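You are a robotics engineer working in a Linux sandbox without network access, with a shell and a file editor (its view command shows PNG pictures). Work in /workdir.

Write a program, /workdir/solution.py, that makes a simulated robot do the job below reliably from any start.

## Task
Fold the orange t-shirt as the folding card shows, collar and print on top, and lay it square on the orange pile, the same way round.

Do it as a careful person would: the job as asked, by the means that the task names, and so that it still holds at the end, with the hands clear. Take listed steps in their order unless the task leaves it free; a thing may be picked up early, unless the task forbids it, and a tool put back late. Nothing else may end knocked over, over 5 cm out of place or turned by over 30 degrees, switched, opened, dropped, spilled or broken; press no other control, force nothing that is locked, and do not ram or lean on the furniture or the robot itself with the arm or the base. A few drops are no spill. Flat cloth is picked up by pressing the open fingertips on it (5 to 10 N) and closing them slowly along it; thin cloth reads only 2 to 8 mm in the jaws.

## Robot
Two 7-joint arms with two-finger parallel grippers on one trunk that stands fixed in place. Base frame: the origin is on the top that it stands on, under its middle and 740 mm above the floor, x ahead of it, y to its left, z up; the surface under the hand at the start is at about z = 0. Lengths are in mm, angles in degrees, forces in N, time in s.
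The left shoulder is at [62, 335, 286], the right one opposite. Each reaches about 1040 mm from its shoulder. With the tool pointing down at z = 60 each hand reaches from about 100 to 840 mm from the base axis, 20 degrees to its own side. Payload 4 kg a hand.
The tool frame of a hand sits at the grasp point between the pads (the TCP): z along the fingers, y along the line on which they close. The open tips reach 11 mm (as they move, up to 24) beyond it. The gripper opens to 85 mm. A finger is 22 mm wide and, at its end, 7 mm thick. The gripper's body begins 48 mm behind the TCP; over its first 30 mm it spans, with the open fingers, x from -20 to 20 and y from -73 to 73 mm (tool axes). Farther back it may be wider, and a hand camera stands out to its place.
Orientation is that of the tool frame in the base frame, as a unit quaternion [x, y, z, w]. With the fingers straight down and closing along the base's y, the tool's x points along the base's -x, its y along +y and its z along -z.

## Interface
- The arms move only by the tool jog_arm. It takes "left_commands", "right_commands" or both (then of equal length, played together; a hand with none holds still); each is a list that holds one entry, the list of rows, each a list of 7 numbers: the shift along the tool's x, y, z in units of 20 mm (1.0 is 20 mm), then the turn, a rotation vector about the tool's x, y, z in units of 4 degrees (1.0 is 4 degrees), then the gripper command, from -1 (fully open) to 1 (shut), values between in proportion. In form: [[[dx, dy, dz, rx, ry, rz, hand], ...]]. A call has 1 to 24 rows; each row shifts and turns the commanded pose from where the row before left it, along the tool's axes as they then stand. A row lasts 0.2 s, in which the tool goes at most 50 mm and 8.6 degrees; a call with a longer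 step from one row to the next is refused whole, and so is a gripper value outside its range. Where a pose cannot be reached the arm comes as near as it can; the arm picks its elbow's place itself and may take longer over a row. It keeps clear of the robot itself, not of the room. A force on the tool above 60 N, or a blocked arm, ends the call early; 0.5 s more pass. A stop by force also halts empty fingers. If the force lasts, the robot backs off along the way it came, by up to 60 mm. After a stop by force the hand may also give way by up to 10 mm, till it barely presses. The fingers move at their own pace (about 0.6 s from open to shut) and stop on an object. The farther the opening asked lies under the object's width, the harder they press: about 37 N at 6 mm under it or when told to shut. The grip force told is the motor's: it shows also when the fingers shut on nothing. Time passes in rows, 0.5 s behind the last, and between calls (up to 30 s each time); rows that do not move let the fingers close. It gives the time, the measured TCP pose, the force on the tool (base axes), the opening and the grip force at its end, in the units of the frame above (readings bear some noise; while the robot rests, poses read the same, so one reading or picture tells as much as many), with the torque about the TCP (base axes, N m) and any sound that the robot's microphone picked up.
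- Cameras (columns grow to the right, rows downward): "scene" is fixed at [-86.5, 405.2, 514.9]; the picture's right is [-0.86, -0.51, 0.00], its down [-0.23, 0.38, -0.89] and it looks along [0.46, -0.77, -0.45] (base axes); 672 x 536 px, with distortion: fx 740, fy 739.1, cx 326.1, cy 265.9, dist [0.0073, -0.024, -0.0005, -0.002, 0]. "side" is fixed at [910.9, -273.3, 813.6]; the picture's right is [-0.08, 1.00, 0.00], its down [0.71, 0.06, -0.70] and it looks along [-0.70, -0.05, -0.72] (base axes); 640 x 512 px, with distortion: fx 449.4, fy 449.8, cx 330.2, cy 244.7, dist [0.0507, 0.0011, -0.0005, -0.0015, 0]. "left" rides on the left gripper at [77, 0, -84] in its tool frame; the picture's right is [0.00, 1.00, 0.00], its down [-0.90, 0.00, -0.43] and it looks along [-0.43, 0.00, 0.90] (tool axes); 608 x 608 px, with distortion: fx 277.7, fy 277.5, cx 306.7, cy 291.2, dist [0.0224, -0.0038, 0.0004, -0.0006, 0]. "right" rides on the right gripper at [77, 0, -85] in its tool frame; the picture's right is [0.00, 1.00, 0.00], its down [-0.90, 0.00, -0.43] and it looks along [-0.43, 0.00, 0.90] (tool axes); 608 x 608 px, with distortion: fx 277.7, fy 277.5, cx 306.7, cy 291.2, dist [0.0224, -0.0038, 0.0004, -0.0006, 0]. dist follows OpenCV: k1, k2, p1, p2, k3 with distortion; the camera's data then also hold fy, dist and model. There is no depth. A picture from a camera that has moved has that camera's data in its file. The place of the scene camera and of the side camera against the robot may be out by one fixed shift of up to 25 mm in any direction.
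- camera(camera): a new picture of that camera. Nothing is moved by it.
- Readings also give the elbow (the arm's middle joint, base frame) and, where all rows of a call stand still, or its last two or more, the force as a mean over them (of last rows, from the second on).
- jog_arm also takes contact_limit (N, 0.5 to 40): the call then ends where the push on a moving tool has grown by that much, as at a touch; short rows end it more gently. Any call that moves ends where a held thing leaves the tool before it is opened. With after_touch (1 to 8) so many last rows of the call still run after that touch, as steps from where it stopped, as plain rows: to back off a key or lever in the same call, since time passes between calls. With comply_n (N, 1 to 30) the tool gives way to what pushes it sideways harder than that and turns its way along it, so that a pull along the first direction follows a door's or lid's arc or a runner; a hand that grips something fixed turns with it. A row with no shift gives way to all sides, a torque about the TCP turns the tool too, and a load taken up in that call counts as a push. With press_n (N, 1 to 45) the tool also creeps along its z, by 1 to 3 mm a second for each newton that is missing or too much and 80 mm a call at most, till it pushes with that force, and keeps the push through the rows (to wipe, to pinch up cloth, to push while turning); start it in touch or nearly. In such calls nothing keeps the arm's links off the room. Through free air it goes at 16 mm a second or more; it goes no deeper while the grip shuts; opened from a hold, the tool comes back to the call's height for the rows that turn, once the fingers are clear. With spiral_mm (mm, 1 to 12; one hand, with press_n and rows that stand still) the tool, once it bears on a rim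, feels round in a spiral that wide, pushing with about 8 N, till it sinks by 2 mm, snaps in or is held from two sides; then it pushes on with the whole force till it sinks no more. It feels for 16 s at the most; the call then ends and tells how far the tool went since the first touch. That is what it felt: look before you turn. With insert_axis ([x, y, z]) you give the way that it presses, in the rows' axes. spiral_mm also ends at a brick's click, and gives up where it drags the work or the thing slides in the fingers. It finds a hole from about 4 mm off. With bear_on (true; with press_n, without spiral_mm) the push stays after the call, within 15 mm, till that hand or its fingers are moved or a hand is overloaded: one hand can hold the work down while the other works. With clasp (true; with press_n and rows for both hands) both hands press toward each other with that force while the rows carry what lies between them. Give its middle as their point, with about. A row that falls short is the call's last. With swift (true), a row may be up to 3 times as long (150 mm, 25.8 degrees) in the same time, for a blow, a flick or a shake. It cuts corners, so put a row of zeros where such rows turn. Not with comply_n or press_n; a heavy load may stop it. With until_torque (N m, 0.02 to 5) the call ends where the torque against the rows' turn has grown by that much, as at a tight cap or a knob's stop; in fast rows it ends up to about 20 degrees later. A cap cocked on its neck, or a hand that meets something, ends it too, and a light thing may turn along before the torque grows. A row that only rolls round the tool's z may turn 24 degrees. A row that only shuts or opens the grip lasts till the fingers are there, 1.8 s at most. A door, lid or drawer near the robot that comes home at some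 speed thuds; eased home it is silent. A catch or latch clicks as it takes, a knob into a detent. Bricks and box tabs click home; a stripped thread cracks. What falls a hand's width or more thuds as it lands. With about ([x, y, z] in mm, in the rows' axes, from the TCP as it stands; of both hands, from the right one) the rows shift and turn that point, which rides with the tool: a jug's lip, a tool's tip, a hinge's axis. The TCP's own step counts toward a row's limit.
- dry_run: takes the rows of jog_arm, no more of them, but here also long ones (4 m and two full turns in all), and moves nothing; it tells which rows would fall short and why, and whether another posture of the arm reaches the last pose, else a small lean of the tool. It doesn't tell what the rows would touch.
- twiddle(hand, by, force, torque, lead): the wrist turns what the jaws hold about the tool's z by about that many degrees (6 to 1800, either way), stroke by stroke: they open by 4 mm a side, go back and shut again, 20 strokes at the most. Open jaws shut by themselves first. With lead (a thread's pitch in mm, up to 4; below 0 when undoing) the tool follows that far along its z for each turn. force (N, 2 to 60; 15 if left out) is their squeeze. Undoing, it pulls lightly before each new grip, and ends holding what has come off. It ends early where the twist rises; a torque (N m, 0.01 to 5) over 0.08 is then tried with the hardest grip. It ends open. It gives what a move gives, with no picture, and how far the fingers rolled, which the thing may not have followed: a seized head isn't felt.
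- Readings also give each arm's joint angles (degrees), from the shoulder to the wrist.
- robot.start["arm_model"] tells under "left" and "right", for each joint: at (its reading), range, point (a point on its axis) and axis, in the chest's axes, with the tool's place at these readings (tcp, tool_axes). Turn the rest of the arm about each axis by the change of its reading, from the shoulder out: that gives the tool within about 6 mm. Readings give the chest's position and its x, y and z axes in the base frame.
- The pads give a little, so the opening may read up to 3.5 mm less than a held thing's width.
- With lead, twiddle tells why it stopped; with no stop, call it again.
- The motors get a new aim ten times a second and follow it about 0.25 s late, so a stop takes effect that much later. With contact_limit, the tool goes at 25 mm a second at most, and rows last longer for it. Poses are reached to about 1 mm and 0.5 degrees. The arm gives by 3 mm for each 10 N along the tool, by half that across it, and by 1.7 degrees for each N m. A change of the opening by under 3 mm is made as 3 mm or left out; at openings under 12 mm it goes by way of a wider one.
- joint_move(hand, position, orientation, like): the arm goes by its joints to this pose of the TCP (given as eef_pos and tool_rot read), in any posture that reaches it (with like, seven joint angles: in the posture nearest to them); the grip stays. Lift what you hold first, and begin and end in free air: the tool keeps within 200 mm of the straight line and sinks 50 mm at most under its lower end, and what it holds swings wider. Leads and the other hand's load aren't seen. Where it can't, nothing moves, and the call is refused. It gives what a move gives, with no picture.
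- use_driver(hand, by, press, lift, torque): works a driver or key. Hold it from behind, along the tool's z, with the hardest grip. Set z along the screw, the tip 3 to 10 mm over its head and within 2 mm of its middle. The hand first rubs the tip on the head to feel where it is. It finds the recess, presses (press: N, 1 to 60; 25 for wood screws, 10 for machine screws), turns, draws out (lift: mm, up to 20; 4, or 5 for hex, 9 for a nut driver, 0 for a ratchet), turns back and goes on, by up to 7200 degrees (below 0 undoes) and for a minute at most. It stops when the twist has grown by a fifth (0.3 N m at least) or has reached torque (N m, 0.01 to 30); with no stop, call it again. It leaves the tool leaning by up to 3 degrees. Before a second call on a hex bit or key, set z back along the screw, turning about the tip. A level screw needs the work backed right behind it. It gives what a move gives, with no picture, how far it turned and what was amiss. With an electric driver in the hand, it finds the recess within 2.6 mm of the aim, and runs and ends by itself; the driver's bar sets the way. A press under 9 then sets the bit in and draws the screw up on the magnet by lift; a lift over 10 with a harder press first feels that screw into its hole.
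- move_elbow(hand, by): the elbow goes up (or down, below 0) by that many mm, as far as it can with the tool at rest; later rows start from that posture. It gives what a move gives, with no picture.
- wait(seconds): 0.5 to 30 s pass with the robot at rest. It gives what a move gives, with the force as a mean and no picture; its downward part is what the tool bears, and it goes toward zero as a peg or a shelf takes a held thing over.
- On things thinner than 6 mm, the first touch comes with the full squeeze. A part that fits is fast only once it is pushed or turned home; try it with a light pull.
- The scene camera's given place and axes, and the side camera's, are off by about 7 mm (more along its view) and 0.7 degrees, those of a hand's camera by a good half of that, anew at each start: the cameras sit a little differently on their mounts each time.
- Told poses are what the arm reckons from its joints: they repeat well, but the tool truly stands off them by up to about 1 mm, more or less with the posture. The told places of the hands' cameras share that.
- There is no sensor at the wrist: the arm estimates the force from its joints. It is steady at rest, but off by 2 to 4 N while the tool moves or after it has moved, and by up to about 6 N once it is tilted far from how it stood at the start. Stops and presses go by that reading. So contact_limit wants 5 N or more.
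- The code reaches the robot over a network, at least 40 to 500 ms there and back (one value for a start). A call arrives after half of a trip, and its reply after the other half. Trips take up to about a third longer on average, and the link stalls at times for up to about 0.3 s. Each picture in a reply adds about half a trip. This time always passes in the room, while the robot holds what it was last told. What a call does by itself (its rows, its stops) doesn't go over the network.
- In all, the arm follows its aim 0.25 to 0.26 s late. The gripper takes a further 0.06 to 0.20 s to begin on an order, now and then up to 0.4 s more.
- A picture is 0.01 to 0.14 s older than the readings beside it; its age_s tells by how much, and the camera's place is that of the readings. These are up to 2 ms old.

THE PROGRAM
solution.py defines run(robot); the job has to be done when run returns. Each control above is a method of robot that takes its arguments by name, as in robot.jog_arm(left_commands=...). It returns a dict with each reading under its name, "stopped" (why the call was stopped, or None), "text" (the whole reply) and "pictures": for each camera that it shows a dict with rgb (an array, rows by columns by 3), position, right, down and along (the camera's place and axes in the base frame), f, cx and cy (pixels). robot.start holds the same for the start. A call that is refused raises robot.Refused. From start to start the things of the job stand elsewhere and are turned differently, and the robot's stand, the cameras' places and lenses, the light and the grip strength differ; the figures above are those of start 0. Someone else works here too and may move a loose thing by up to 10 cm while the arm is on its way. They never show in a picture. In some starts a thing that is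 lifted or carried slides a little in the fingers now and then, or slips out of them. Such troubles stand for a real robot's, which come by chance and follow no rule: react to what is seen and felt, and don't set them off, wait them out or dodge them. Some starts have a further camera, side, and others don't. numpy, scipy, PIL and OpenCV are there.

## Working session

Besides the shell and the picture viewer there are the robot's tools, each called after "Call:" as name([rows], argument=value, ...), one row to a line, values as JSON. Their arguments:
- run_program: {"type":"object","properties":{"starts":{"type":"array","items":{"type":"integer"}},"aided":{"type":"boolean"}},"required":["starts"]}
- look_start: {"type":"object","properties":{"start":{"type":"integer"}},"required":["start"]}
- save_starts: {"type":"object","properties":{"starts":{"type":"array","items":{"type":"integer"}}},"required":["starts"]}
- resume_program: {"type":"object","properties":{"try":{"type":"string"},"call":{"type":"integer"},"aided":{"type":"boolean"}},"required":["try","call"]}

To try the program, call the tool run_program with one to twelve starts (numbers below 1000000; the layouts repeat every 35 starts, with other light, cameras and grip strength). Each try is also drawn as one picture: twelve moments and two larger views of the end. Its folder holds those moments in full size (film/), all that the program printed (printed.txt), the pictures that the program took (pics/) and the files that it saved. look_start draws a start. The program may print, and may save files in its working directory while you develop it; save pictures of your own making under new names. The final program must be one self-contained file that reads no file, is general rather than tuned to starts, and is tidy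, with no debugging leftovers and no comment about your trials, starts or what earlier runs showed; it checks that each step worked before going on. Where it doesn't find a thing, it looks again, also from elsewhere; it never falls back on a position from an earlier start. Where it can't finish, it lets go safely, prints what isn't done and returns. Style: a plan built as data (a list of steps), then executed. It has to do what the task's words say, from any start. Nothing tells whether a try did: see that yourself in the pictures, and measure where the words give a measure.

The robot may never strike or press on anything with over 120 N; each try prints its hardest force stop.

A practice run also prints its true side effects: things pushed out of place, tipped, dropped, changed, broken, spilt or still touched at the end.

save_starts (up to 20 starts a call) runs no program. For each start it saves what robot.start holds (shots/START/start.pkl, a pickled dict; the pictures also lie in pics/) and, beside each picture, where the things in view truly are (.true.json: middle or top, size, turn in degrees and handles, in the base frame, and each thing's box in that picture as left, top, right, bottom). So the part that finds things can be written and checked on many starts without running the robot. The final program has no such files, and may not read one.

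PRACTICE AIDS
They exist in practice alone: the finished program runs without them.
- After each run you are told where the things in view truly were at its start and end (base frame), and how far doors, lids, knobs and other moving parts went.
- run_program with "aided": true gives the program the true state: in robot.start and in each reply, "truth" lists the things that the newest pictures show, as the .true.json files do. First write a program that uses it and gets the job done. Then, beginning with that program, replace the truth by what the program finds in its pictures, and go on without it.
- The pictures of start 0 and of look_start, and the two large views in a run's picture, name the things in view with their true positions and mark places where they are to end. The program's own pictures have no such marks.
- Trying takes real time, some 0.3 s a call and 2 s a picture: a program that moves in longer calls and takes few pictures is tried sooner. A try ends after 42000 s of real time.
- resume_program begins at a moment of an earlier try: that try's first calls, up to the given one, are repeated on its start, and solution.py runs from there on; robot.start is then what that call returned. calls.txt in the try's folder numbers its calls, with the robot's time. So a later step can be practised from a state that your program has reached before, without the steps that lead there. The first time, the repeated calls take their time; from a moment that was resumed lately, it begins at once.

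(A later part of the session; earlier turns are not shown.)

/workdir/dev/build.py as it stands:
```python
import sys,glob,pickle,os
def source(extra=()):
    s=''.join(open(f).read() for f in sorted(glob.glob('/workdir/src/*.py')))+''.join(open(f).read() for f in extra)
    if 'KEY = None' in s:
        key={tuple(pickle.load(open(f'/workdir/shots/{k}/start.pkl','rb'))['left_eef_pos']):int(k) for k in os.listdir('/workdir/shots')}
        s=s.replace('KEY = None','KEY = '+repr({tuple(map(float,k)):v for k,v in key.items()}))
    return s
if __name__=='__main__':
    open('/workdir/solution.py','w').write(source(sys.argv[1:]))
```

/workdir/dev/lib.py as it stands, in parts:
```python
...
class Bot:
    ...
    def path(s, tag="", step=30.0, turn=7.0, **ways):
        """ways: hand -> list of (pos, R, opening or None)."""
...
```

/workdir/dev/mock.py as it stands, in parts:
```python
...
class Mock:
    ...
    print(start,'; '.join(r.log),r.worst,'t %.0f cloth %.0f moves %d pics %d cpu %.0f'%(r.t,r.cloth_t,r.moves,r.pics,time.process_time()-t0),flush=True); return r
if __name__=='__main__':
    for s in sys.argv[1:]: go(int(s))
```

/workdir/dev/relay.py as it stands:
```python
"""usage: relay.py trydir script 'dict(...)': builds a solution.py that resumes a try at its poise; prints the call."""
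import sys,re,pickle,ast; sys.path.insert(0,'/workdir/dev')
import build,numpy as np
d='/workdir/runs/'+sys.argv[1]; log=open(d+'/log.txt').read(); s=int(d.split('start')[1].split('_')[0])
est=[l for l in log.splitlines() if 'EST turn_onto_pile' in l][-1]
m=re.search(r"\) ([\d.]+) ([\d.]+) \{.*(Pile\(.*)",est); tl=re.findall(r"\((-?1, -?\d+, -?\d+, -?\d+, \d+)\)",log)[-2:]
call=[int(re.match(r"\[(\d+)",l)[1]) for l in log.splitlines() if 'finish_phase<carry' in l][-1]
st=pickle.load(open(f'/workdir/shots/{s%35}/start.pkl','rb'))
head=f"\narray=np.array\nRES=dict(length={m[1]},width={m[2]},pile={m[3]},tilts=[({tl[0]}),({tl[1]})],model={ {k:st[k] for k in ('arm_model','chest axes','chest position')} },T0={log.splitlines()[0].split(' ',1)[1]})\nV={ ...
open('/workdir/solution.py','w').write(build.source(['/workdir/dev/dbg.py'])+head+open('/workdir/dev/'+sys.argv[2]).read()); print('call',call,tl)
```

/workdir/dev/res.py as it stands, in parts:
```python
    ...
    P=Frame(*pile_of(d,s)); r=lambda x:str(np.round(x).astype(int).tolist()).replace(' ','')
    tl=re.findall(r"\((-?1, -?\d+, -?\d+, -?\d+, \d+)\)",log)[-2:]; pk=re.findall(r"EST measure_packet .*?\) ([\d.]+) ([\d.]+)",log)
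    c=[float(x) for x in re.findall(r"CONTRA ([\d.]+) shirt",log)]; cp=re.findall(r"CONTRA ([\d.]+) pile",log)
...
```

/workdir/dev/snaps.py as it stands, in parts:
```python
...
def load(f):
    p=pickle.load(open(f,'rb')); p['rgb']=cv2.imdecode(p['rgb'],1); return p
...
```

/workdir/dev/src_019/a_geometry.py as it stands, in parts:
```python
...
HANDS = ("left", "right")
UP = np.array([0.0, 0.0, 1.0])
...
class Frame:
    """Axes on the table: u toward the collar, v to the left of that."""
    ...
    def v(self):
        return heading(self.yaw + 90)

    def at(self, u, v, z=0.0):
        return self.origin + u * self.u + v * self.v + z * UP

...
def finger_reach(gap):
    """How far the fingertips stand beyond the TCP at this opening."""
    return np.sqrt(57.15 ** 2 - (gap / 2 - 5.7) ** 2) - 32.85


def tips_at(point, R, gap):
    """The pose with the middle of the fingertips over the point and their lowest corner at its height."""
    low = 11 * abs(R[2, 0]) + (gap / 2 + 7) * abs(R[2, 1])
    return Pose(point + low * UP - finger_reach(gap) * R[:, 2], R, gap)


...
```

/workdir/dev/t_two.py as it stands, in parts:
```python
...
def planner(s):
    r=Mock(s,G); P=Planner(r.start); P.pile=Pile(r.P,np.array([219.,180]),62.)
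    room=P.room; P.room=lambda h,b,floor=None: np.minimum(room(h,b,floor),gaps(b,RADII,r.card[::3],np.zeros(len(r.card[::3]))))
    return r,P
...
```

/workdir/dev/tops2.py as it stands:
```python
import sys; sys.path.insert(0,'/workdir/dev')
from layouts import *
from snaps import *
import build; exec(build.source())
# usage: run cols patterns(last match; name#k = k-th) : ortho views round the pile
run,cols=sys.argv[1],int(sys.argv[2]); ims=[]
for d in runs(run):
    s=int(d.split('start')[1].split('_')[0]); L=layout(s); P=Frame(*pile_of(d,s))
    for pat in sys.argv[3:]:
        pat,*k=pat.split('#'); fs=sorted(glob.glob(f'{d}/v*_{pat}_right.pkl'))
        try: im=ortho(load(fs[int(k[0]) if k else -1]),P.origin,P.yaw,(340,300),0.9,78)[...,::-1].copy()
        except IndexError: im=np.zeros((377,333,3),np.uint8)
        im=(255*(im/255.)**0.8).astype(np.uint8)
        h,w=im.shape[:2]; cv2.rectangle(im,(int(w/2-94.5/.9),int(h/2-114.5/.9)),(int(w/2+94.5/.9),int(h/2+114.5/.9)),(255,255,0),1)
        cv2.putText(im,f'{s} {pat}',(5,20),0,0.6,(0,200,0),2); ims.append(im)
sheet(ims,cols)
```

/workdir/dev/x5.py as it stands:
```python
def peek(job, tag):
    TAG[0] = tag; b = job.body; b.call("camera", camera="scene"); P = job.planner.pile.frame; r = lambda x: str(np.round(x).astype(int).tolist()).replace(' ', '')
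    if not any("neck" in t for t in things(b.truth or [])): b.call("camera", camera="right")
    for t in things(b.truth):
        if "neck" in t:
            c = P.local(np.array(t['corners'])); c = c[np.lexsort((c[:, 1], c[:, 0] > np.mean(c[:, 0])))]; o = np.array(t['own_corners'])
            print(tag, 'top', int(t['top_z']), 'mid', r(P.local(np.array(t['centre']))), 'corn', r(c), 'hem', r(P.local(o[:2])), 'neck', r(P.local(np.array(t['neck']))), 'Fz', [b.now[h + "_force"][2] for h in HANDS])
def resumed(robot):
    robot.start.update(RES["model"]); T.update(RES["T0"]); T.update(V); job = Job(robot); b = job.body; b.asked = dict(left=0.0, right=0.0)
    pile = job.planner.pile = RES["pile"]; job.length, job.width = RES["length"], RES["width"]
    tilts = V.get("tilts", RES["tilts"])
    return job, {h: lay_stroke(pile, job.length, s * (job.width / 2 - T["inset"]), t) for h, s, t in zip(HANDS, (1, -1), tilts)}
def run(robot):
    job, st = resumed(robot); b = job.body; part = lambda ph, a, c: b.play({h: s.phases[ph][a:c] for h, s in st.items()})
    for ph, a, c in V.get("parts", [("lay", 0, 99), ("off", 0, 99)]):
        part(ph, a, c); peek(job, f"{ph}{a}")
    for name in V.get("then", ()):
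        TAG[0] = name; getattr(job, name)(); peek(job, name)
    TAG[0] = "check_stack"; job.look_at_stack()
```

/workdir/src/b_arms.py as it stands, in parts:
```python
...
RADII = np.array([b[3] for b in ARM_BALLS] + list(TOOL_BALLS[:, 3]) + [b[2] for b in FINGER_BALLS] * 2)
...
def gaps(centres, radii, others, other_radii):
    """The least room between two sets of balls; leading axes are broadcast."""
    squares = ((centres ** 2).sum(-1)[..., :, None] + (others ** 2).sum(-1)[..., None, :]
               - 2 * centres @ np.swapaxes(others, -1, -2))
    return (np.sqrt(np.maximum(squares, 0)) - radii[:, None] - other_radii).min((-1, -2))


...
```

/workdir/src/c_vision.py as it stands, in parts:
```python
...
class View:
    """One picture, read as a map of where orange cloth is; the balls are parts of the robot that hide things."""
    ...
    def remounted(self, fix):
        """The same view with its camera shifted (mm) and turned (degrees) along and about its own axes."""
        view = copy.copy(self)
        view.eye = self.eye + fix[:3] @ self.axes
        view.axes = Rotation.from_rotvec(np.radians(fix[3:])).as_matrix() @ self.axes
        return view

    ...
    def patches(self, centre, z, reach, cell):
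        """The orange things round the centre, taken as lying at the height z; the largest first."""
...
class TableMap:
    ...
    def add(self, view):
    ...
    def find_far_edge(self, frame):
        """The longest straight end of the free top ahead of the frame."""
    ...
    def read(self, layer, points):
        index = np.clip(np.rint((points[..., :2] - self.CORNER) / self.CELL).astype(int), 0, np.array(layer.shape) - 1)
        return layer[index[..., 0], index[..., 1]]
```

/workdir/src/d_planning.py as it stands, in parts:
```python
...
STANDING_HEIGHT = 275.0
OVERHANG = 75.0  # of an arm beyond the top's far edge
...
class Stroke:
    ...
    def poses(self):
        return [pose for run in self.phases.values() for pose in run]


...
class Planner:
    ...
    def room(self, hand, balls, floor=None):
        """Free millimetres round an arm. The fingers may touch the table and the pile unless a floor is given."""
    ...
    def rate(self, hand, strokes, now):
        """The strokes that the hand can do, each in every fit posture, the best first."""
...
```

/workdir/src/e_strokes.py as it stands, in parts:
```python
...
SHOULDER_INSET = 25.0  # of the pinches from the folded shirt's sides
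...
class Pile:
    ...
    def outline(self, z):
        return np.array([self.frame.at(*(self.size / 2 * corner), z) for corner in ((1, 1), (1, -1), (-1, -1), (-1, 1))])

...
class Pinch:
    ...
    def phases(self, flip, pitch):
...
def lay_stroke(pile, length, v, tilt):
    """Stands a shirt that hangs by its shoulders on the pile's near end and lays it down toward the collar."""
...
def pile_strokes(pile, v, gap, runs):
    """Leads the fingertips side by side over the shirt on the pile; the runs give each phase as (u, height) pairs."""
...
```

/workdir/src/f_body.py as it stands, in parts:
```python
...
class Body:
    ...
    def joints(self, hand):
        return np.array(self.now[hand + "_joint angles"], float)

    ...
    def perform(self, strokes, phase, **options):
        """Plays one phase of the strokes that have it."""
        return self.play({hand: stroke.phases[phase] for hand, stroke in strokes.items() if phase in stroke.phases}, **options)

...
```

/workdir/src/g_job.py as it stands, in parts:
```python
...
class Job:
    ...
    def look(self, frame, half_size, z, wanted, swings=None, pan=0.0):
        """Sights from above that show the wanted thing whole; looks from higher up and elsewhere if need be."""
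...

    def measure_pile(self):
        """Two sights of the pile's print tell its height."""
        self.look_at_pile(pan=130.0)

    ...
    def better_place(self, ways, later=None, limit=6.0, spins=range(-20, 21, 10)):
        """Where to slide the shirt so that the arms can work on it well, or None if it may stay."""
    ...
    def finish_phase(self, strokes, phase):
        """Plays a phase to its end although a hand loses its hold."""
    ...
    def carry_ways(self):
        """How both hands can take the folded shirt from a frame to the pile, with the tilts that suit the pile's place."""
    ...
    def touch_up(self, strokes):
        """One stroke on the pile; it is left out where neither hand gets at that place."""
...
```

Call:
run_program(starts=[36,37,43,58,61,45,39,40,41,49,53,69], aided=true)

```text
start 36: the program ran to its end; ended at 300 s after 124 calls; force stops 0; side effects: none; picture: runs/023_start36/film.png
truly, at the start (base frame, mm): orange t-shirt middle [384.0, 25.0, 2.0], its own corners (two of the hem, then the upper outer ends) [[170.0, -164.0, 2.0], [137.0, 168.0, 2.0], [474.0, 287.0, 3.0], [523.0, -215.0, 3.0]], the middle of its top edge [586.0, 44.0, 2.0], 100% lying open; tissue carton middle [680.0, 470.0, 40.0], turned -95.0 degrees; folded orange t-shirt middle [357.0, -449.0, 52.0], turned -118.0 degrees; folded orange t-shirt middle [362.0, -443.0, 31.0], turned -117.0 degrees; folded orange t-shirt middle [354.0, -446.0, 10.0], turned -119.0 degrees
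truly, at the end (base frame, mm): orange t-shirt middle [371.0, -455.0, 75.0], its own corners (two of the hem, then the upper outer ends) [[461.0, -475.0, 77.0], [443.0, -522.0, 73.0], [416.0, -412.0, 72.0], [372.0, -516.0, 76.0]], the middle of its top edge [469.0, -509.0, 67.0], 25% lying open; folded orange t-shirt middle [357.0, -449.0, 52.0], turned -118.0 degrees; folded orange t-shirt middle [362.0, -443.0, 31.0], turned -117.0 degrees; folded orange t-shirt middle [354.0, -446.0, 10.0], turned -119.0 degrees
The shirt lies folded on its pile.

start 37: the program ran to its end; ended at 328 s after 139 calls; force stops 0; side effects: none; picture: runs/023_start37/film.png
truly, at the start (base frame, mm): orange t-shirt middle [364.0, -50.0, 2.0], its own corners (two of the hem, then the upper outer ends) [[112.0, -183.0, 2.0], [157.0, 146.0, 2.0], [512.0, 184.0, 3.0], [444.0, -316.0, 3.0]], the middle of its top edge [565.0, -77.0, 2.0], 100% lying open; folding card middle [554.0, -590.0, 133.0], turned -93.0 degrees; tissue carton middle [630.0, 370.0, 40.0], turned -95.0 degrees; folded orange t-shirt middle [160.0, -528.0, 52.0], turned -97.0 degrees; folded orange t-shirt middle [166.0, -529.0, 31.0], turned -96.0 degrees
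truly, at the end (base frame, mm): orange t-shirt middle [185.0, -540.0, 74.0], its own corners (two of the hem, then the upper outer ends) [[276.0, -496.0, 72.0], [275.0, -568.0, 69.0], [195.0, -484.0, 71.0], [206.0, -592.0, 76.0]], the middle of its top edge [289.0, -551.0, 52.0], 26% lying open; folded orange t-shirt middle [160.0, -528.0, 52.0], turned -97.0 degrees; folded orange t-shirt middle [166.0, -529.0, 31.0], turned -96.0 degrees; folded orange t-shirt middle [160.0, -536.0, 10.0], turned -99.0 degrees
Could not check that it lies square on the pile: the print lies off its place.
Not done: check that it lies square on the pile

start 43: the program ran to its end; ended at 348 s after 141 calls; force stops 0; side effects: none; picture: runs/023_start43/film.png
truly, at the start (base frame, mm): orange t-shirt middle [380.0, -46.0, 2.0], its own corners (two of the hem, then the upper outer ends) [[119.0, -162.0, 2.0], [187.0, 164.0, 2.0], [544.0, 177.0, 3.0], [441.0, -317.0, 3.0]], the middle of its top edge [579.0, -87.0, 2.0], 100% lying open; folding card middle [577.0, -629.0, 133.0], turned -87.0 degrees; folded orange t-shirt middle [188.0, -517.0, 52.0], turned -97.0 degrees; folded orange t-shirt middle [193.0, -517.0, 31.0], turned -96.0 degrees; tissue carton middle [630.0, 370.0, 40.0], turned -95.0 degrees; folded orange t-shirt middle [187.0, -524.0, 10.0], turned -98.0 degrees
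truly, at the end (base frame, mm): orange t-shirt middle [242.0, -525.0, 71.0], its own corners (two of the hem, then the upper outer ends) [[322.0, -498.0, 45.0], [312.0, -550.0, 57.0], [268.0, -473.0, 72.0], [263.0, -578.0, 76.0]], the middle of its top edge [316.0, -541.0, 22.0], 23% lying open; folded orange t-shirt middle [188.0, -517.0, 52.0], turned -97.0 degrees; folded orange t-shirt middle [193.0, -517.0, 31.0], turned -96.0 degrees; folded orange t-shirt middle [187.0, -524.0, 10.0], turned -98.0 degrees
Could not check that it lies square on the pile: the print lies off its place.
Not done: check that it lies square on the pile

start 58: the program ran to its end; ended at 350 s after 141 calls; force stops 0; side effects: none; picture: runs/023_start58/film.png
truly, at the start (base frame, mm): orange t-shirt middle [343.0, 41.0, 2.0], its own corners (two of the hem, then the upper outer ends) [[267.0, -234.0, 2.0], [58.0, 25.0, 2.0], [274.0, 309.0, 3.0], [590.0, -84.0, 3.0]], the middle of its top edge [501.0, 168.0, 2.0], 100% lying open; folded orange t-shirt middle [504.0, -470.0, 52.0], turned -29.0 degrees; folded orange t-shirt middle [501.0, -461.0, 31.0], turned -28.0 degrees; folded orange t-shirt middle [503.0, -467.0, 10.0], turned -31.0 degrees; folding card middle [826.0, -228.0, 133.0], turned -41.0 degrees
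truly, at the end (base frame, mm): orange t-shirt middle [533.0, -423.0, 72.0], its own corners (two of the hem, then the upper outer ends) [[532.0, -345.0, 61.0], [589.0, -373.0, 61.0], [492.0, -385.0, 71.0], [597.0, -406.0, 77.0]], the middle of its top edge [576.0, -361.0, 14.0], 24% lying open; folded orange t-shirt middle [504.0, -470.0, 52.0], turned -29.0 degrees; tissue carton middle [184.0, 495.0, 40.0], turned -50.0 degrees; folded orange t-shirt middle [502.0, -461.0, 31.0], turned -28.0 degrees; folded orange t-shirt middle [503.0, -467.0, 10.0], turned -31.0 degrees
Could not check that it lies square on the pile: its print does not show.
Not done: check that it lies square on the pile

start 61: the program ran to its end; ended at 366 s after 137 calls; force stops 0; side effects: none; picture: runs/023_start61/film.png
truly, at the start (base frame, mm): orange t-shirt middle [333.0, -84.0, 2.0], its own corners (two of the hem, then the upper outer ends) [[80.0, -215.0, 2.0], [128.0, 114.0, 2.0], [483.0, 149.0, 3.0], [410.0, -350.0, 3.0]], the middle of its top edge [534.0, -113.0, 2.0], 100% lying open; folding card middle [589.0, -565.0, 133.0], turned -94.0 degrees; folded orange t-shirt middle [157.0, -519.0, 52.0], turned -71.0 degrees; folded orange t-shirt middle [161.0, -514.0, 31.0], turned -70.0 degrees; tissue carton middle [630.0, 370.0, 40.0], turned -95.0 degrees; folded orange t-shirt middle [158.0, -520.0, 10.0], turned -72.0 degrees
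truly, at the end (base frame, mm): orange t-shirt middle [164.0, -527.0, 74.0], its own corners (two of the hem, then the upper outer ends) [[233.0, -446.0, 72.0], [248.0, -507.0, 78.0], [167.0, -473.0, 72.0], [201.0, -559.0, 79.0]], the middle of its top edge [254.0, -481.0, 80.0], 26% lying open; folded orange t-shirt middle [157.0, -519.0, 52.0], turned -71.0 degrees; folded orange t-shirt middle [161.0, -514.0, 31.0], turned -70.0 degrees; folded orange t-shirt middle [158.0, -520.0, 10.0], turned -72.0 degrees
The shirt lies folded on its pile.

start 45: the program ran to its end; ended at 306 s after 142 calls; force stops 0; side effects: none; picture: runs/023_start45/film.png
truly, at the start (base frame, mm): orange t-shirt middle [352.0, 28.0, 2.0], its own corners (two of the hem, then the upper outer ends) [[313.0, -255.0, 2.0], [71.0, -26.0, 2.0], [247.0, 285.0, 3.0], [613.0, -62.0, 3.0]], the middle of its top edge [491.0, 175.0, 2.0], 100% lying open; folded orange t-shirt middle [479.0, -467.0, 52.0], turned -32.0 degrees; folded orange t-shirt middle [476.0, -456.0, 31.0], turned -31.0 degrees; folded orange t-shirt middle [478.0, -463.0, 10.0], turned -34.0 degrees; folding card middle [843.0, -267.0, 133.0], turned -45.0 degrees
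truly, at the end (base frame, mm): orange t-shirt middle [509.0, -420.0, 71.0], its own corners (two of the hem, then the upper outer ends) [[515.0, -342.0, 55.0], [568.0, -371.0, 49.0], [458.0, -382.0, 72.0], [574.0, -422.0, 76.0]], the middle of its top edge [544.0, -348.0, 10.0], 24% lying open; folded orange t-shirt middle [479.0, -467.0, 52.0], turned -32.0 degrees; tissue carton middle [184.0, 495.0, 40.0], turned -50.0 degrees; folded orange t-shirt middle [476.0, -456.0, 31.0], turned -31.0 degrees; folded orange t-shirt middle [478.0, -463.0, 10.0], turned -34.0 degrees
Could not check that it lies square on the pile: the print lies off its place.
Not done: check that it lies square on the pile

start 39: the program ran to its end; ended at 360 s after 144 calls; force stops 0; side effects: none; picture: runs/023_start39/film.png
truly, at the start (base frame, mm): orange t-shirt middle [270.0, -91.0, 2.0], its own corners (two of the hem, then the upper outer ends) [[227.0, -373.0, 2.0], [-11.0, -141.0, 2.0], [169.0, 167.0, 3.0], [530.0, -185.0, 3.0]], the middle of its top edge [411.0, 54.0, 2.0], 100% lying open; folded orange t-shirt middle [395.0, -446.0, 52.0], turned -50.0 degrees; folded orange t-shirt middle [399.0, -441.0, 31.0], turned -49.0 degrees; folded orange t-shirt middle [400.0, -451.0, 10.0], turned -52.0 degrees
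truly, at the end (base frame, mm): orange t-shirt middle [433.0, -416.0, 72.0], its own corners (two of the hem, then the upper outer ends) [[472.0, -343.0, 57.0], [507.0, -387.0, 68.0], [392.0, -371.0, 72.0], [494.0, -446.0, 76.0]], the middle of its top edge [513.0, -371.0, 16.0], 23% lying open; tissue carton middle [184.0, 424.0, 40.0], turned -50.0 degrees; folded orange t-shirt middle [395.0, -446.0, 52.0], turned -50.0 degrees; folded orange t-shirt middle [399.0, -441.0, 31.0], turned -49.0 degrees; folded orange t-shirt middle [400.0, -451.0, 10.0], turned -52.0 degrees
Could not check that it lies square on the pile: the print lies off its place.
Not done: check that it lies square on the pile

start 40: the program ran to its end; ended at 326 s after 140 calls; force stops 0; side effects: none; picture: runs/023_start40/film.png
truly, at the start (base frame, mm): orange t-shirt middle [267.0, -74.0, 2.0], its own corners (two of the hem, then the upper outer ends) [[259.0, -359.0, 2.0], [-6.0, -158.0, 2.0], [136.0, 170.0, 3.0], [537.0, -136.0, 3.0]], the middle of its top edge [390.0, 87.0, 2.0], 100% lying open; folded orange t-shirt middle [409.0, -448.0, 52.0], turned -26.0 degrees; folded orange t-shirt middle [409.0, -442.0, 31.0], turned -25.0 degrees; folded orange t-shirt middle [411.0, -448.0, 10.0], turned -27.0 degrees
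truly, at the end (base frame, mm): orange t-shirt middle [411.0, -440.0, 73.0], its own corners (two of the hem, then the upper outer ends) [[421.0, -345.0, 72.0], [466.0, -364.0, 73.0], [366.0, -396.0, 72.0], [472.0, -439.0, 77.0]], the middle of its top edge [462.0, -346.0, 59.0], 27% lying open; tissue carton middle [184.0, 424.0, 40.0], turned -50.0 degrees; folded orange t-shirt middle [410.0, -448.0, 52.0], turned -26.0 degrees; folded orange t-shirt middle [409.0, -441.0, 31.0], turned -25.0 degrees; folded orange t-shirt middle [411.0, -448.0, 10.0], turned -27.0 degrees
The shirt lies folded on its pile.

start 41: the program ran to its end; ended at 340 s after 144 calls; force stops 0; side effects: none; picture: runs/023_start41/film.png
truly, at the start (base frame, mm): orange t-shirt middle [261.0, -87.0, 2.0], its own corners (two of the hem, then the upper outer ends) [[203.0, -366.0, 2.0], [-22.0, -121.0, 2.0], [175.0, 177.0, 3.0], [516.0, -195.0, 3.0]], the middle of its top edge [411.0, 50.0, 2.0], 100% lying open; folded orange t-shirt middle [420.0, -413.0, 52.0], turned -61.0 degrees; folded orange t-shirt middle [425.0, -410.0, 31.0], turned -60.0 degrees; folded orange t-shirt middle [422.0, -417.0, 10.0], turned -62.0 degrees; folding card middle [885.0, -314.0, 133.0], turned -46.0 degrees
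truly, at the end (base frame, mm): orange t-shirt middle [464.0, -387.0, 72.0], its own corners (two of the hem, then the upper outer ends) [[515.0, -327.0, 51.0], [555.0, -378.0, 51.0], [441.0, -325.0, 72.0], [521.0, -430.0, 77.0]], the middle of its top edge [558.0, -360.0, 29.0], 24% lying open; tissue carton middle [184.0, 424.0, 40.0], turned -50.0 degrees; folded orange t-shirt middle [420.0, -413.0, 52.0], turned -61.0 degrees; folded orange t-shirt middle [425.0, -410.0, 31.0], turned -60.0 degrees; folded orange t-shirt middle [422.0, -417.0, 10.0], turned -62.0 degrees
Could not check that it lies square on the pile: the print lies off its place, it lies askew.
Not done: check that it lies square on the pile

start 49: the program ran to its end; ended at 354 s after 143 calls; force stops 0; side effects: none; picture: runs/023_start49/film.png
truly, at the start (base frame, mm): orange t-shirt middle [348.0, -7.0, 2.0], its own corners (two of the hem, then the upper outer ends) [[294.0, -287.0, 2.0], [65.0, -45.0, 2.0], [259.0, 255.0, 3.0], [605.0, -112.0, 3.0]], the middle of its top edge [496.0, 132.0, 2.0], 100% lying open; folded orange t-shirt middle [440.0, -351.0, 52.0], turned -54.0 degrees; folded orange t-shirt middle [445.0, -349.0, 31.0], turned -53.0 degrees; folded orange t-shirt middle [445.0, -358.0, 10.0], turned -56.0 degrees; folding card middle [827.0, -222.0, 133.0], turned -53.0 degrees
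truly, at the end (base frame, mm): orange t-shirt middle [452.0, -327.0, 73.0], its own corners (two of the hem, then the upper outer ends) [[528.0, -263.0, 68.0], [544.0, -309.0, 71.0], [409.0, -281.0, 72.0], [504.0, -355.0, 75.0]], the middle of its top edge [537.0, -265.0, 70.0], 27% lying open; tissue carton middle [184.0, 495.0, 40.0], turned -50.0 degrees; folded orange t-shirt middle [440.0, -351.0, 52.0], turned -54.0 degrees; folded orange t-shirt middle [445.0, -349.0, 31.0], turned -53.0 degrees; folded orange t-shirt middle [445.0, -358.0, 10.0], turned -56.0 degrees
Could not check that it lies square on the pile: the print lies off its place.
Not done: check that it lies square on the pile

start 53: the program ran to its end; ended at 157 s after 65 calls; force stops 0; side effects: none; picture: runs/023_start53/film.png
truly, at the start (base frame, mm): orange t-shirt middle [460.0, -86.0, 2.0], its own corners (two of the hem, then the upper outer ends) [[260.0, -290.0, 2.0], [204.0, 39.0, 2.0], [530.0, 182.0, 3.0], [616.0, -315.0, 3.0]], the middle of its top edge [660.0, -52.0, 2.0], 100% lying open; folding card middle [653.0, -601.0, 133.0], turned -91.0 degrees; folded orange t-shirt middle [277.0, -466.0, 52.0], turned -116.0 degrees; folded orange t-shirt middle [282.0, -461.0, 31.0], turned -115.0 degrees; folded orange t-shirt middle [274.0, -463.0, 10.0], turned -117.0 degrees; tissue carton middle [680.0, 370.0, 40.0], turned -95.0 degrees
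truly, at the end (base frame, mm): orange t-shirt middle [547.0, -114.0, 11.0], its own corners (two of the hem, then the upper outer ends) [[646.0, -138.0, 8.0], [648.0, -72.0, 9.0], [577.0, -175.0, 14.0], [570.0, -58.0, 10.0]], the middle of its top edge [663.0, -94.0, 2.0], 28% lying open
Could not bring the collar round: there is no room to turn the folded shirt.
Not done: bring the collar round; turn the shirt over onto the pile; smooth; check that it lies square on the pile

start 69: the program ran to its end; ended at 329 s after 146 calls; force stops 0; side effects: none; picture: runs/023_start69/film.png
truly, at the start (base frame, mm): orange t-shirt middle [290.0, -67.0, 2.0], its own corners (two of the hem, then the upper outer ends) [[246.0, -349.0, 2.0], [9.0, -115.0, 2.0], [191.0, 191.0, 3.0], [550.0, -163.0, 3.0]], the middle of its top edge [433.0, 77.0, 2.0], 100% lying open; folded orange t-shirt middle [533.0, -460.0, 52.0], turned -23.0 degrees; folded orange t-shirt middle [533.0, -455.0, 31.0], turned -22.0 degrees; folded orange t-shirt middle [536.0, -461.0, 10.0], turned -24.0 degrees
truly, at the end (base frame, mm): orange t-shirt middle [548.0, -429.0, 74.0], its own corners (two of the hem, then the upper outer ends) [[547.0, -345.0, 71.0], [597.0, -363.0, 71.0], [506.0, -396.0, 72.0], [610.0, -430.0, 76.0]], the middle of its top edge [601.0, -352.0, 40.0], 24% lying open; folded orange t-shirt middle [533.0, -460.0, 52.0], turned -23.0 degrees; tissue carton middle [184.0, 495.0, 40.0], turned -50.0 degrees; folded orange t-shirt middle [533.0, -455.0, 31.0], turned -22.0 degrees; folded orange t-shirt middle [536.0, -461.0, 10.0], turned -24.0 degrees
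Could not check that it lies square on the pile: the print lies off its place.
Not done: check that it lies square on the pile
```

```bash
cd /workdir; python3 dev/res.py 023 laid brushed pats patmid patcollar | cut -c1-230; python3 dev/res.py 023 laid | grep tops; python3 dev/tops2.py 023 6 check_stack
```

```text
36 pk [235,189] top 36.0 ['-1,24,-15,-25,0', '1,0,0,-10,0'] contra 0.0 0.014 0.002 STACK [25. -1.] [13. -7.] -3.7 1.56
    tops [104, 100, 98, 96, 95] necks [122, 126, 127, 126, 127] mid [15,1] corn [[-76,-80],[-75,86],[125,-76],[108,90]] hem [104,110] neck [127,0]
37 pk [233,192] top 33.0 ['1,36,75,10,24', '1,0,15,-10,0'] contra 0.0 0.000 0.017 TROUBLE the robot refused: it found no way there; nothing moved STACK [24. 30.] [37. -5.] 2.1 1.20 TROUBLE the print lies off its place STACK [25. 3
    tops [112, 115, 114, 110, 109] necks [67, 130, 130, 130, 130] mid [26,-9] corn [[-48,-114],[-74,69],[131,-84],[104,100]] hem [111,119] neck [131,-7]
39 pk [233,182] top 36.0 ['1,24,30,-10,0', '1,0,0,-10,0'] contra 0.0 0.022 0.006 TROUBLE its print does not show STACK [17.  6.] [64. -2.] -0.0 0.94 TROUBLE the print lies off its place STACK [18.  5.] [65. -6.] -3.9 1.17 TROUBLE 
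    tops [97, 114, 114, 111, 109] necks [128, 137, 138, 138, 137] mid [48,-1] corn [[-32,-92],[-35,89],[134,-84],[122,92]] hem [125,124] neck [137,-19]
40 pk [230,186] top 37.0 ['1,24,45,10,0', '1,0,0,-10,0'] contra 0.0 0.017 0.003 STACK [9. 4.] [15. -5.] -3.0 1.38
    tops [96, 99, 98, 98, 97] necks [108, 115, 115, 114, 114] mid [8,3] corn [[-83,-94],[-91,80],[115,-78],[98,101]] hem [97,100] neck [114,-2]
41 pk [234,181] top 34.0 ['-1,24,45,-10,0', '1,0,15,-10,0'] contra 0.022 0.000 0.014 STACK [30.  2.] [52. -7.] -4.7 1.49 TROUBLE the print lies off its place STACK [30.  2.] [52. -7.] -4.9 1.49 TROUBLE the print lies off its place
    tops [99, 119, 119, 113, 113] necks [135, 147, 147, 147, 146] mid [51,1] corn [[-34,-86],[-38,88],[140,-82],[124,92]] hem [125,135] neck [146,-21]
43 pk [236,187] top 33.0 ['1,36,60,-10,36', '1,0,15,-10,0'] contra 0.0 0.000 0.016 STACK [29. 13.] [52. -5.] -3.0 1.68 TROUBLE the print lies off its place STACK [28. 13.] [52. -5.] -3.3 1.69 TROUBLE the print lies off its place S
    tops [118, 115, 115, 114, 113] necks [93, 136, 136, 136, 129] mid [55,-1] corn [[-27,-97],[-37,89],[141,-85],[129,84]] hem [131,127] neck [130,-8]
45 pk [231,188] top 39.0 ['1,24,60,10,0', '1,0,0,-10,0'] contra 0.011 0.000 0.003 STACK [28. 10.] [60.  4.] 2.3 1.33 TROUBLE the print lies off its place STACK [28. 10.] [60.  4.] 2.3 1.33 TROUBLE the print lies off its place STAC
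    tops [100, 114, 114, 112, 111] necks [127, 136, 136, 136, 136] mid [56,-1] corn [[-29,-102],[-31,88],[149,-66],[145,86]] hem [125,129] neck [136,8]
49 pk [226,193] top 37.0 ['1,24,15,-10,0', '1,0,15,-10,0'] contra 0.0 0.027 0.010 TROUBLE the robot refused: it found no way there; nothing moved STACK [25. 18.] [32. 14.] 1.4 1.43 TROUBLE the print lies off its place STACK [26. 1
    tops [105, 105, 105, 97, 95] necks [109, 128, 128, 128, 129] mid [24,12] corn [[-59,-86],[-66,105],[113,-83],[128,84]] hem [123,109] neck [129,13]
53 pk [232,186] top 36.0 [] contra 0.008 TROUBLE there is no room to turn the folded shirt TROUBLE there is no room to turn the folded shirt TROUBLE there is no room to turn the folded shirt
58 pk [235,188] top 34.0 ['1,36,45,10,0', '1,0,0,-10,0'] contra 0.0 0.018 0.009 TROUBLE its print does not show TROUBLE its print does not show TROUBLE its print does not show
    tops [101, 116, 116, 113, 110] necks [106, 132, 131, 131, 130] mid [55,-3] corn [[-30,-99],[-41,87],[136,-83],[133,83]] hem [123,126] neck [130,-10]
61 pk [229,189] top 40.0 ['1,12,75,30,36', '1,0,45,-10,0'] contra 0.01 0.000 0.027 TROUBLE the robot refused: it found no way there; nothing moved STACK [ 7. 28.] [ 0. -1.] 7.7 1.43
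    tops [108, 102, 102, 100, 97] necks [61, 102, 102, 102, 104] mid [4,-10] corn [[-63,-114],[-94,68],[121,-76],[89,96]] hem [96,90] neck [104,4]
69 pk [228,187] top 33.0 ['1,36,45,10,0', '1,0,0,-10,0'] contra 0.0 0.011 0.014 STACK [26.  9.] [61. -4.] -9.3 1.27 TROUBLE the print lies off its place STACK [27.  9.] [60. -5.] -8.9 1.23 TROUBLE the print lies off its place STAC
    tops [105, 123, 123, 114, 114] necks [65, 127, 127, 127, 125] mid [34,-2] corn [[-50,-91],[-51,88],[149,-75],[105,99]] hem [111,114] neck [126,-20]
    tops [104] necks [122] mid [13,1] corn [[-76,-80],[-72,90],[120,-75],[108,89]] hem [104,110] neck [123,3]
    tops [112] necks [67] mid [10,-11] corn [[-61,-119],[-102,64],[131,-75],[102,96]] hem [107,114] neck [67,-5]
    tops [97] necks [128] mid [26,-1] corn [[-61,-96],[-66,88],[131,-75],[123,92]] hem [123,119] neck [129,-1]
    tops [96] necks [108] mid [3,3] corn [[-82,-94],[-94,90],[114,-77],[98,101]] hem [97,98] neck [109,-2]
    tops [99] necks [135] mid [30,1] corn [[-64,-80],[-65,87],[135,-77],[129,92]] hem [128,135] neck [135,-8]
    tops [118] necks [93] mid [34,-2] corn [[-48,-100],[-58,87],[133,-76],[126,86]] hem [136,123] neck [93,3]
    tops [100] necks [127] mid [26,-2] corn [[-56,-105],[-78,72],[136,-76],[124,90]] hem [124,133] neck [127,13]
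    tops [105] necks [109] mid [8,11] corn [[-87,-74],[-80,104],[111,-81],[127,83]] hem [120,99] neck [109,11]
    tops [101] necks [106] mid [14,-3] corn [[-68,-105],[-87,82],[127,-75],[104,89]] hem [108,106] neck [106,-8]
    tops [108] necks [61] mid [3,-10] corn [[-70,-107],[-94,69],[118,-77],[89,95]] hem [94,87] neck [62,-4]
    tops [105] necks [65] mid [6,-4] corn [[-80,-99],[-91,85],[123,-77],[102,99]] hem [106,105] neck [65,-5]
```

View /workdir/view/a.png

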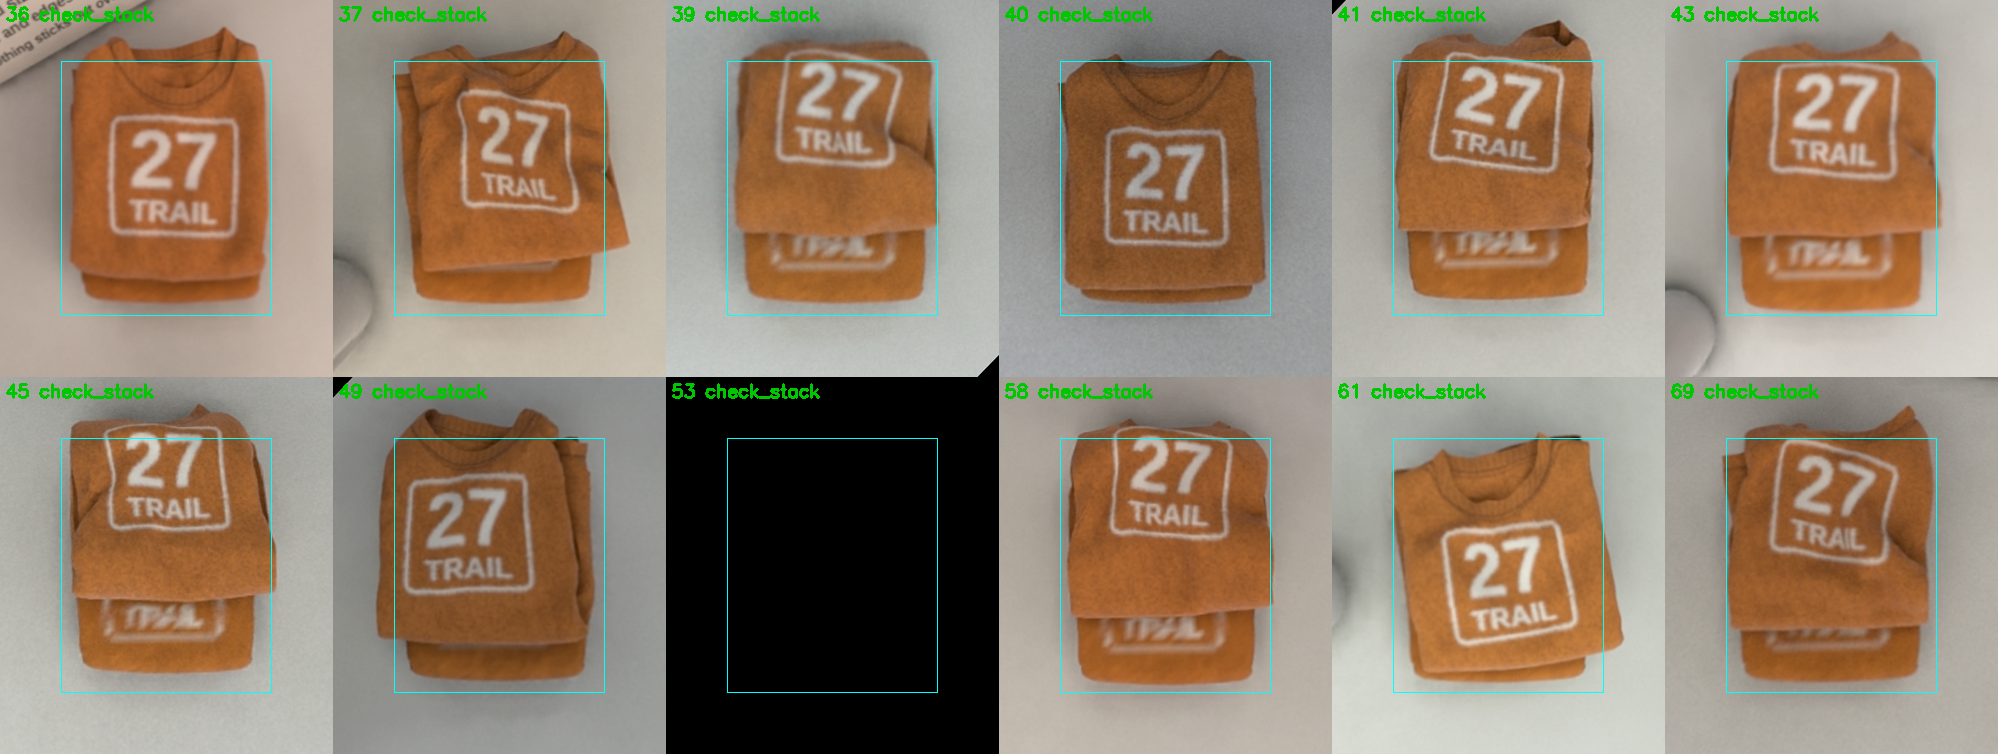

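```bash
cd /workdir; python3 - <<'E'
s=open('dev/relay.py').read()
s=s.replace(''',T0={log.splitlines()[0].split(' ',1)[1]})''',')')
open('dev/relay.py','w').write(s)
s=open('dev/x5.py').read()
s=s[:s.index('def resumed')]+'''def run(robot):
    robot.start.update(RES["model"]); globals().update(V.get("set", {})); job = Job(robot); b = job.body; b.asked = dict(left=0.0, right=0.0)
    pile = job.planner.pile = RES["pile"]; job.length, job.width = RES["length"], RES["width"]; f = pile.frame
    st = {h: lay_stroke(pile, job.length, s * (job.width / 2 - SHOULDER_INSET), t) for h, s, t in zip(HANDS, (1, -1), V.get("tilts", RES["tilts"]))}
    print(V, "top %.1f" % pile.top)
    b.perform(st, "lay")
    if V.get("see"): peek(job, "lay")
    if "off" in V:
        for s in st.values():
            last = s.phases["lay"][-1]; tip = last.p + finger_reach(0) * last.R[:, 2]; tip[2] = pile.top
            s.phases["off"] = [last, replace(last, gap=V.get("ease", 18.0))] + [tips_at(tip + du * f.u + h * UP, last.R, g) for du, h, g in V["off"]] + s.phases["off"][-2:]
    job.finish_phase(st, "off"); peek(job, "off")
    if "brush" in V:
        u0, u1 = V["brush"][0][0], V["brush"][-1][0]
        job.touch_up(pile_strokes(pile, 0, V.get("bgap", 50.0), {"down": [(u0, 130), (u0, 80), V["brush"][0]], "off": V["brush"][1:] + [(u1, 60), (u1, 130)]})); peek(job, "brush")
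    TAG[0] = "check_stack"; job.look(pile.frame, pile.size / 2 + 40, pile.top + 14, is_any)
'''
open('dev/x5.py','w').write(s)
E
grep -n "" runs/023_start53/log.txt | sed -n '/== swivel/,$p' | cut -c1-220 | head -12; grep -h -A3 "REFUSED" runs/023_*/log.txt | cut -c1-200; for s in 36 37 39 40 41 43 45 49 58 61 69; do grep "EST turn_onto" runs/023_start$s/log.txt | grep -o "top=[0-9.]*"; done | xargs
python3 dev/relay.py 023_start41 x5.py "dict(see=1,off=[(4,24,28),(25,28,28),(45,22,28),(55,16,28),(55,45,28)],brush=[(20,42),(55,33),(85,25)])"
```

```text
111:== swivel
112:  choose inf None 0.3s
113:  choose inf None 0.3s
114:  choose inf None 0.3s
115:  choose inf None 0.3s
116:  choose inf None 0.3s
117:  choose inf None 0.3s
118:  TROUBLE there is no room to turn the folded shirt
119:  WITHDRAW
120:  choose inf None 0.3s
121:  choose inf None 0.3s
122:  choose inf None 0.3s
REFUSED joint_move the robot refused: it found no way there; nothing moved
[79] jog play<swing<take_up (4s) t=224.5  | l [319.    1.9 133.3] F[-0.9  0.4 -0.3] o25.6 g0.1 j[ 69  22  23 119 -18  30  44] 
[80] joi swing<take_up<get_ready (3s) t=229.1  | r [ 365.1 -210.9  134.4] F[ 1.2  0.4 -1.5] o80.0 g0.1 j[-12  18 -29 128  -2  31 -91] dq 3
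[81] dry ok
--
REFUSED joint_move the robot refused: it found no way there; nothing moved
[28] jog play<swing<take_up (2s) t=78.5  right hand out of reach, approached as far as the arm can: row 11 (row 11: the arm would meet the other arm; short by 24.0 mm and 1.0 degrees) | r [311.1 -22.1
[29] joi swing<take_up<get_ready (1s) t=80.6  | l [123.6 -98.8 243.7] F[ 0.4 -0.9  0.8] o22.0 g0.1 j[ 84  14   9 103 -11  54  73] dq 4
[30] joi swing<take_up<get_ready (2s) t=83.8  | l [229.2 386.2 350. ] F[ 0.5 -0.7 -0.4] o22.0 g0.2 j[ 36 -26  30 114  12  88  82] dq 0
--
REFUSED joint_move the robot refused: it found no way there; nothing moved
[22] jog play<swing<take_up (2s) t=74.9  | l [ 102.  -208.   142.1] F[ 2.1 -1.6  2. ] o29.9 g0.0 j[ 87  43  13  75 -19  69 -61] 
[23] dry ok
[24] snap left fold_side-1
top=62.5 top=63.0 top=60.0 top=61.5 top=62.0 top=62.5 top=61.0 top=61.0 top=60.0 top=62.0 top=62.0
call 97 ['-1, 24, 45, -10, 0', '1, 0, 15, -10, 0']
```

Call:
resume_program(try="023_start41", call=97, aided=true)

```text
start 41: the program ran to its end; ended at 294 s after 14 calls; force stops 0; side effects: none; picture: runs/024_start41/film.png
truly, at the start (base frame, mm): orange t-shirt middle [261.0, -87.0, 2.0], its own corners (two of the hem, then the upper outer ends) [[203.0, -366.0, 2.0], [-22.0, -121.0, 2.0], [175.0, 177.0, 3.0], [516.0, -195.0, 3.0]], the middle of its top edge [411.0, 50.0, 2.0], 100% lying open; folded orange t-shirt middle [420.0, -413.0, 52.0], turned -61.0 degrees; folded orange t-shirt middle [425.0, -410.0, 31.0], turned -60.0 degrees; folded orange t-shirt middle [422.0, -417.0, 10.0], turned -62.0 degrees; folding card middle [885.0, -314.0, 133.0], turned -46.0 degrees
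truly, at the end (base frame, mm): orange t-shirt middle [412.0, -417.0, 75.0], its own corners (two of the hem, then the upper outer ends) [[484.0, -343.0, 72.0], [526.0, -402.0, 76.0], [397.0, -352.0, 72.0], [465.0, -460.0, 77.0]], the middle of its top edge [506.0, -375.0, 76.0], 25% lying open; tissue carton middle [184.0, 424.0, 40.0], turned -50.0 degrees; folded orange t-shirt middle [420.0, -413.0, 52.0], turned -61.0 degrees; folded orange t-shirt middle [425.0, -410.0, 31.0], turned -60.0 degrees; folded orange t-shirt middle [422.0, -417.0, 10.0], turned -62.0 degrees
{'see': 1, 'off': [(4, 24, 28), (25, 28, 28), (45, 22, 28), (55, 16, 28), (55, 45, 28)], 'brush': [(20, 42), (55, 33), (85, 25)]} top 62.0
lay top 112 mid [-13,-1] corn [[-104,-79],[-101,88],[52,-93],[62,82]] hem [[44,36],[37,-52]] neck [35,-9] Fz [2.4, 6.1]
off top 100 mid [-9,-1] corn [[-104,-79],[-102,88],[96,-97],[93,89]] hem [[91,27],[97,-45]] neck [94,-12] Fz [0.6, 0.1]
brush top 100 mid [-9,-1] corn [[-104,-79],[-102,88],[96,-97],[93,89]] hem [[91,27],[97,-45]] neck [94,-12] Fz [0.4, 0.1]
```

```bash
cd /workdir; sed -n 95,101p runs/023_start41/calls.txt; cat > dev/t_swiv.py <<'E'
import sys,re; sys.path.insert(0,'dev')
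from mock import *
from snaps import load
import glob
G={}; exec(build.source(),G); globals().update({k:v for k,v in G.items() if k[0]!='_'}); array=np.array
np.set_printoptions(suppress=True,legacy='1.25')
def restore(d,est_tag='measure_packet'):
    s=int(d.split('start')[1].split('_')[0]); r=Mock(s,G); job=Job(r); log=open(d+'/log.txt').read(); P=job.planner
    m=re.search(r"EST measure_shirt (\(array.*?\), [-\d.]+\))",log); fr=Frame(*eval(m[1])); done=False
    for f in sorted(glob.glob(d+'/v*_right.pkl')):
        if 'still' in f: continue
        if 'measure_pile' in f and not done: P.table.find_far_edge(Frame(fr.at(230,0),fr.yaw)); done=True
        p=load(f); v=View(p,p['balls']).remounted(p['mount']); P.table.add(v)
        if est_tag in f: break
    m=re.search(r"EST "+est_tag+r" (\(array.*?\), [-\d.]+\)) ([\d.]+) ([\d.]+) \{.*\} (Pile.*)",log); job.frame=Frame(*eval(m[1])); job.length,job.width=float(m[2]),float(m[3]); P.pile=eval(m[4])
    job.patch=min([q for q in v.patches(job.frame.origin,9,400,1.25) if not q.printed],key=lambda q:np.linalg.norm(q.centre-job.frame.origin))
    return job
def parts(P,hand,balls):
    other=P.arms[HANDS[hand=='left']]; t=P.table; c=balls; aside=t.read(t.to_standing,c)+np.clip(c[...,2],0,200)/5
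    return dict(all=int(P.room(hand,balls).min()),card=int((np.hypot(aside,np.maximum(c[...,2]-STANDING_HEIGHT,0))-RADII).min()),far=int(min(999,(t.depth+OVERHANG-c@t.away-RADII).min())),col=int(gaps(balls,RADII,other.column[:,:3],other.column[:,3]).min()))
if __name__=='__main__':
    job=restore('runs/'+sys.argv[1]); P=job.planner; t=P.table; print(job.frame,P.pile.frame,t.away,t.depth)
    im=np.dstack([t.free*120+(t.to_standing==0)*100,t.free*120,t.lettered*200+t.free*50]).astype(np.uint8)
    for q in np.vstack([job.patch.rim,P.pile.outline(0)]): i=((q[:2]-t.CORNER)/5).astype(int); im[i[0],i[1]]=255
    cv2.imwrite('view/a.png',cv2.resize(im[::-1,::-1],None,fx=2,fy=2,interpolation=cv2.INTER_NEAREST))
    ways=job.carry_ways(); _c=job.body.choose
    def ch(alt):
        c=_c(alt); a=alt[0]; print(round(c[0],1),a['left'][0].poses[0].p.round(),end=' ')
        for h in HANDS:
            r=P.rate(h,a[h],job.body.joints(h)); print(h,len(r),r and (round(r[0].cost,1),r[0].tilt,parts(P,h,r[0].balls)),end=' ')
        print(); return c
    job.body.choose=ch
    print(job.better_place(ways,spins=[spin for yaw in (170, 180, 190) for spin in (yaw - job.frame.yaw) % 360 - np.array([0, 360]) if abs(spin) <= 180]))
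E
OMP_NUM_THREADS=1 python3 dev/t_swiv.py 023_start53
```

```text
95 261.8 s jog_arm
96 266.0 s jog_arm
97 267.4 s jog_arm
98 267.5 s camera
99 267.8 s camera
100 271.6 s jog_arm
101 274.4 s jog_arm
Frame(origin=array([ 561.8, -115. ,    0. ]), yaw=6.4) Frame(origin=array([ 277.34680067, -466.1203815 ,    0.        ]), yaw=-24.04802112967208) [0.99990252 0.01396218 0.        ] 753.4835695246503
inf [483.   3. 133.] left 0 [] right 198 (0.6, (-1, 0, 15, -10, 0), {'all': 65, 'card': 105, 'far': 115, 'col': 471}) 
inf [447. -29. 133.] left 0 [] right 49 (2.7, (-1, 0, 45, -10, 0), {'all': 65, 'card': 91, 'far': 99, 'col': 429}) 
inf [446. -33. 133.] left 0 [] right 242 (0.5, (-1, 0, 15, -10, 0), {'all': 65, 'card': 105, 'far': 127, 'col': 496}) 
inf [441.   6. 133.] left 0 [] right 204 (0.6, (-1, 0, 15, -10, 0), {'all': 65, 'card': 113, 'far': 131, 'col': 461}) 
inf [485. -29. 133.] left 0 [] right 60 (2.2, (-1, 15, 15, 10, 0), {'all': 62, 'card': 82, 'far': 88, 'col': 483}) 
inf [481.  11. 133.] left 0 [] right 27 (2.6, (-1, 0, 45, -10, 0), {'all': 66, 'card': 86, 'far': 92, 'col': 506}) 
None
```

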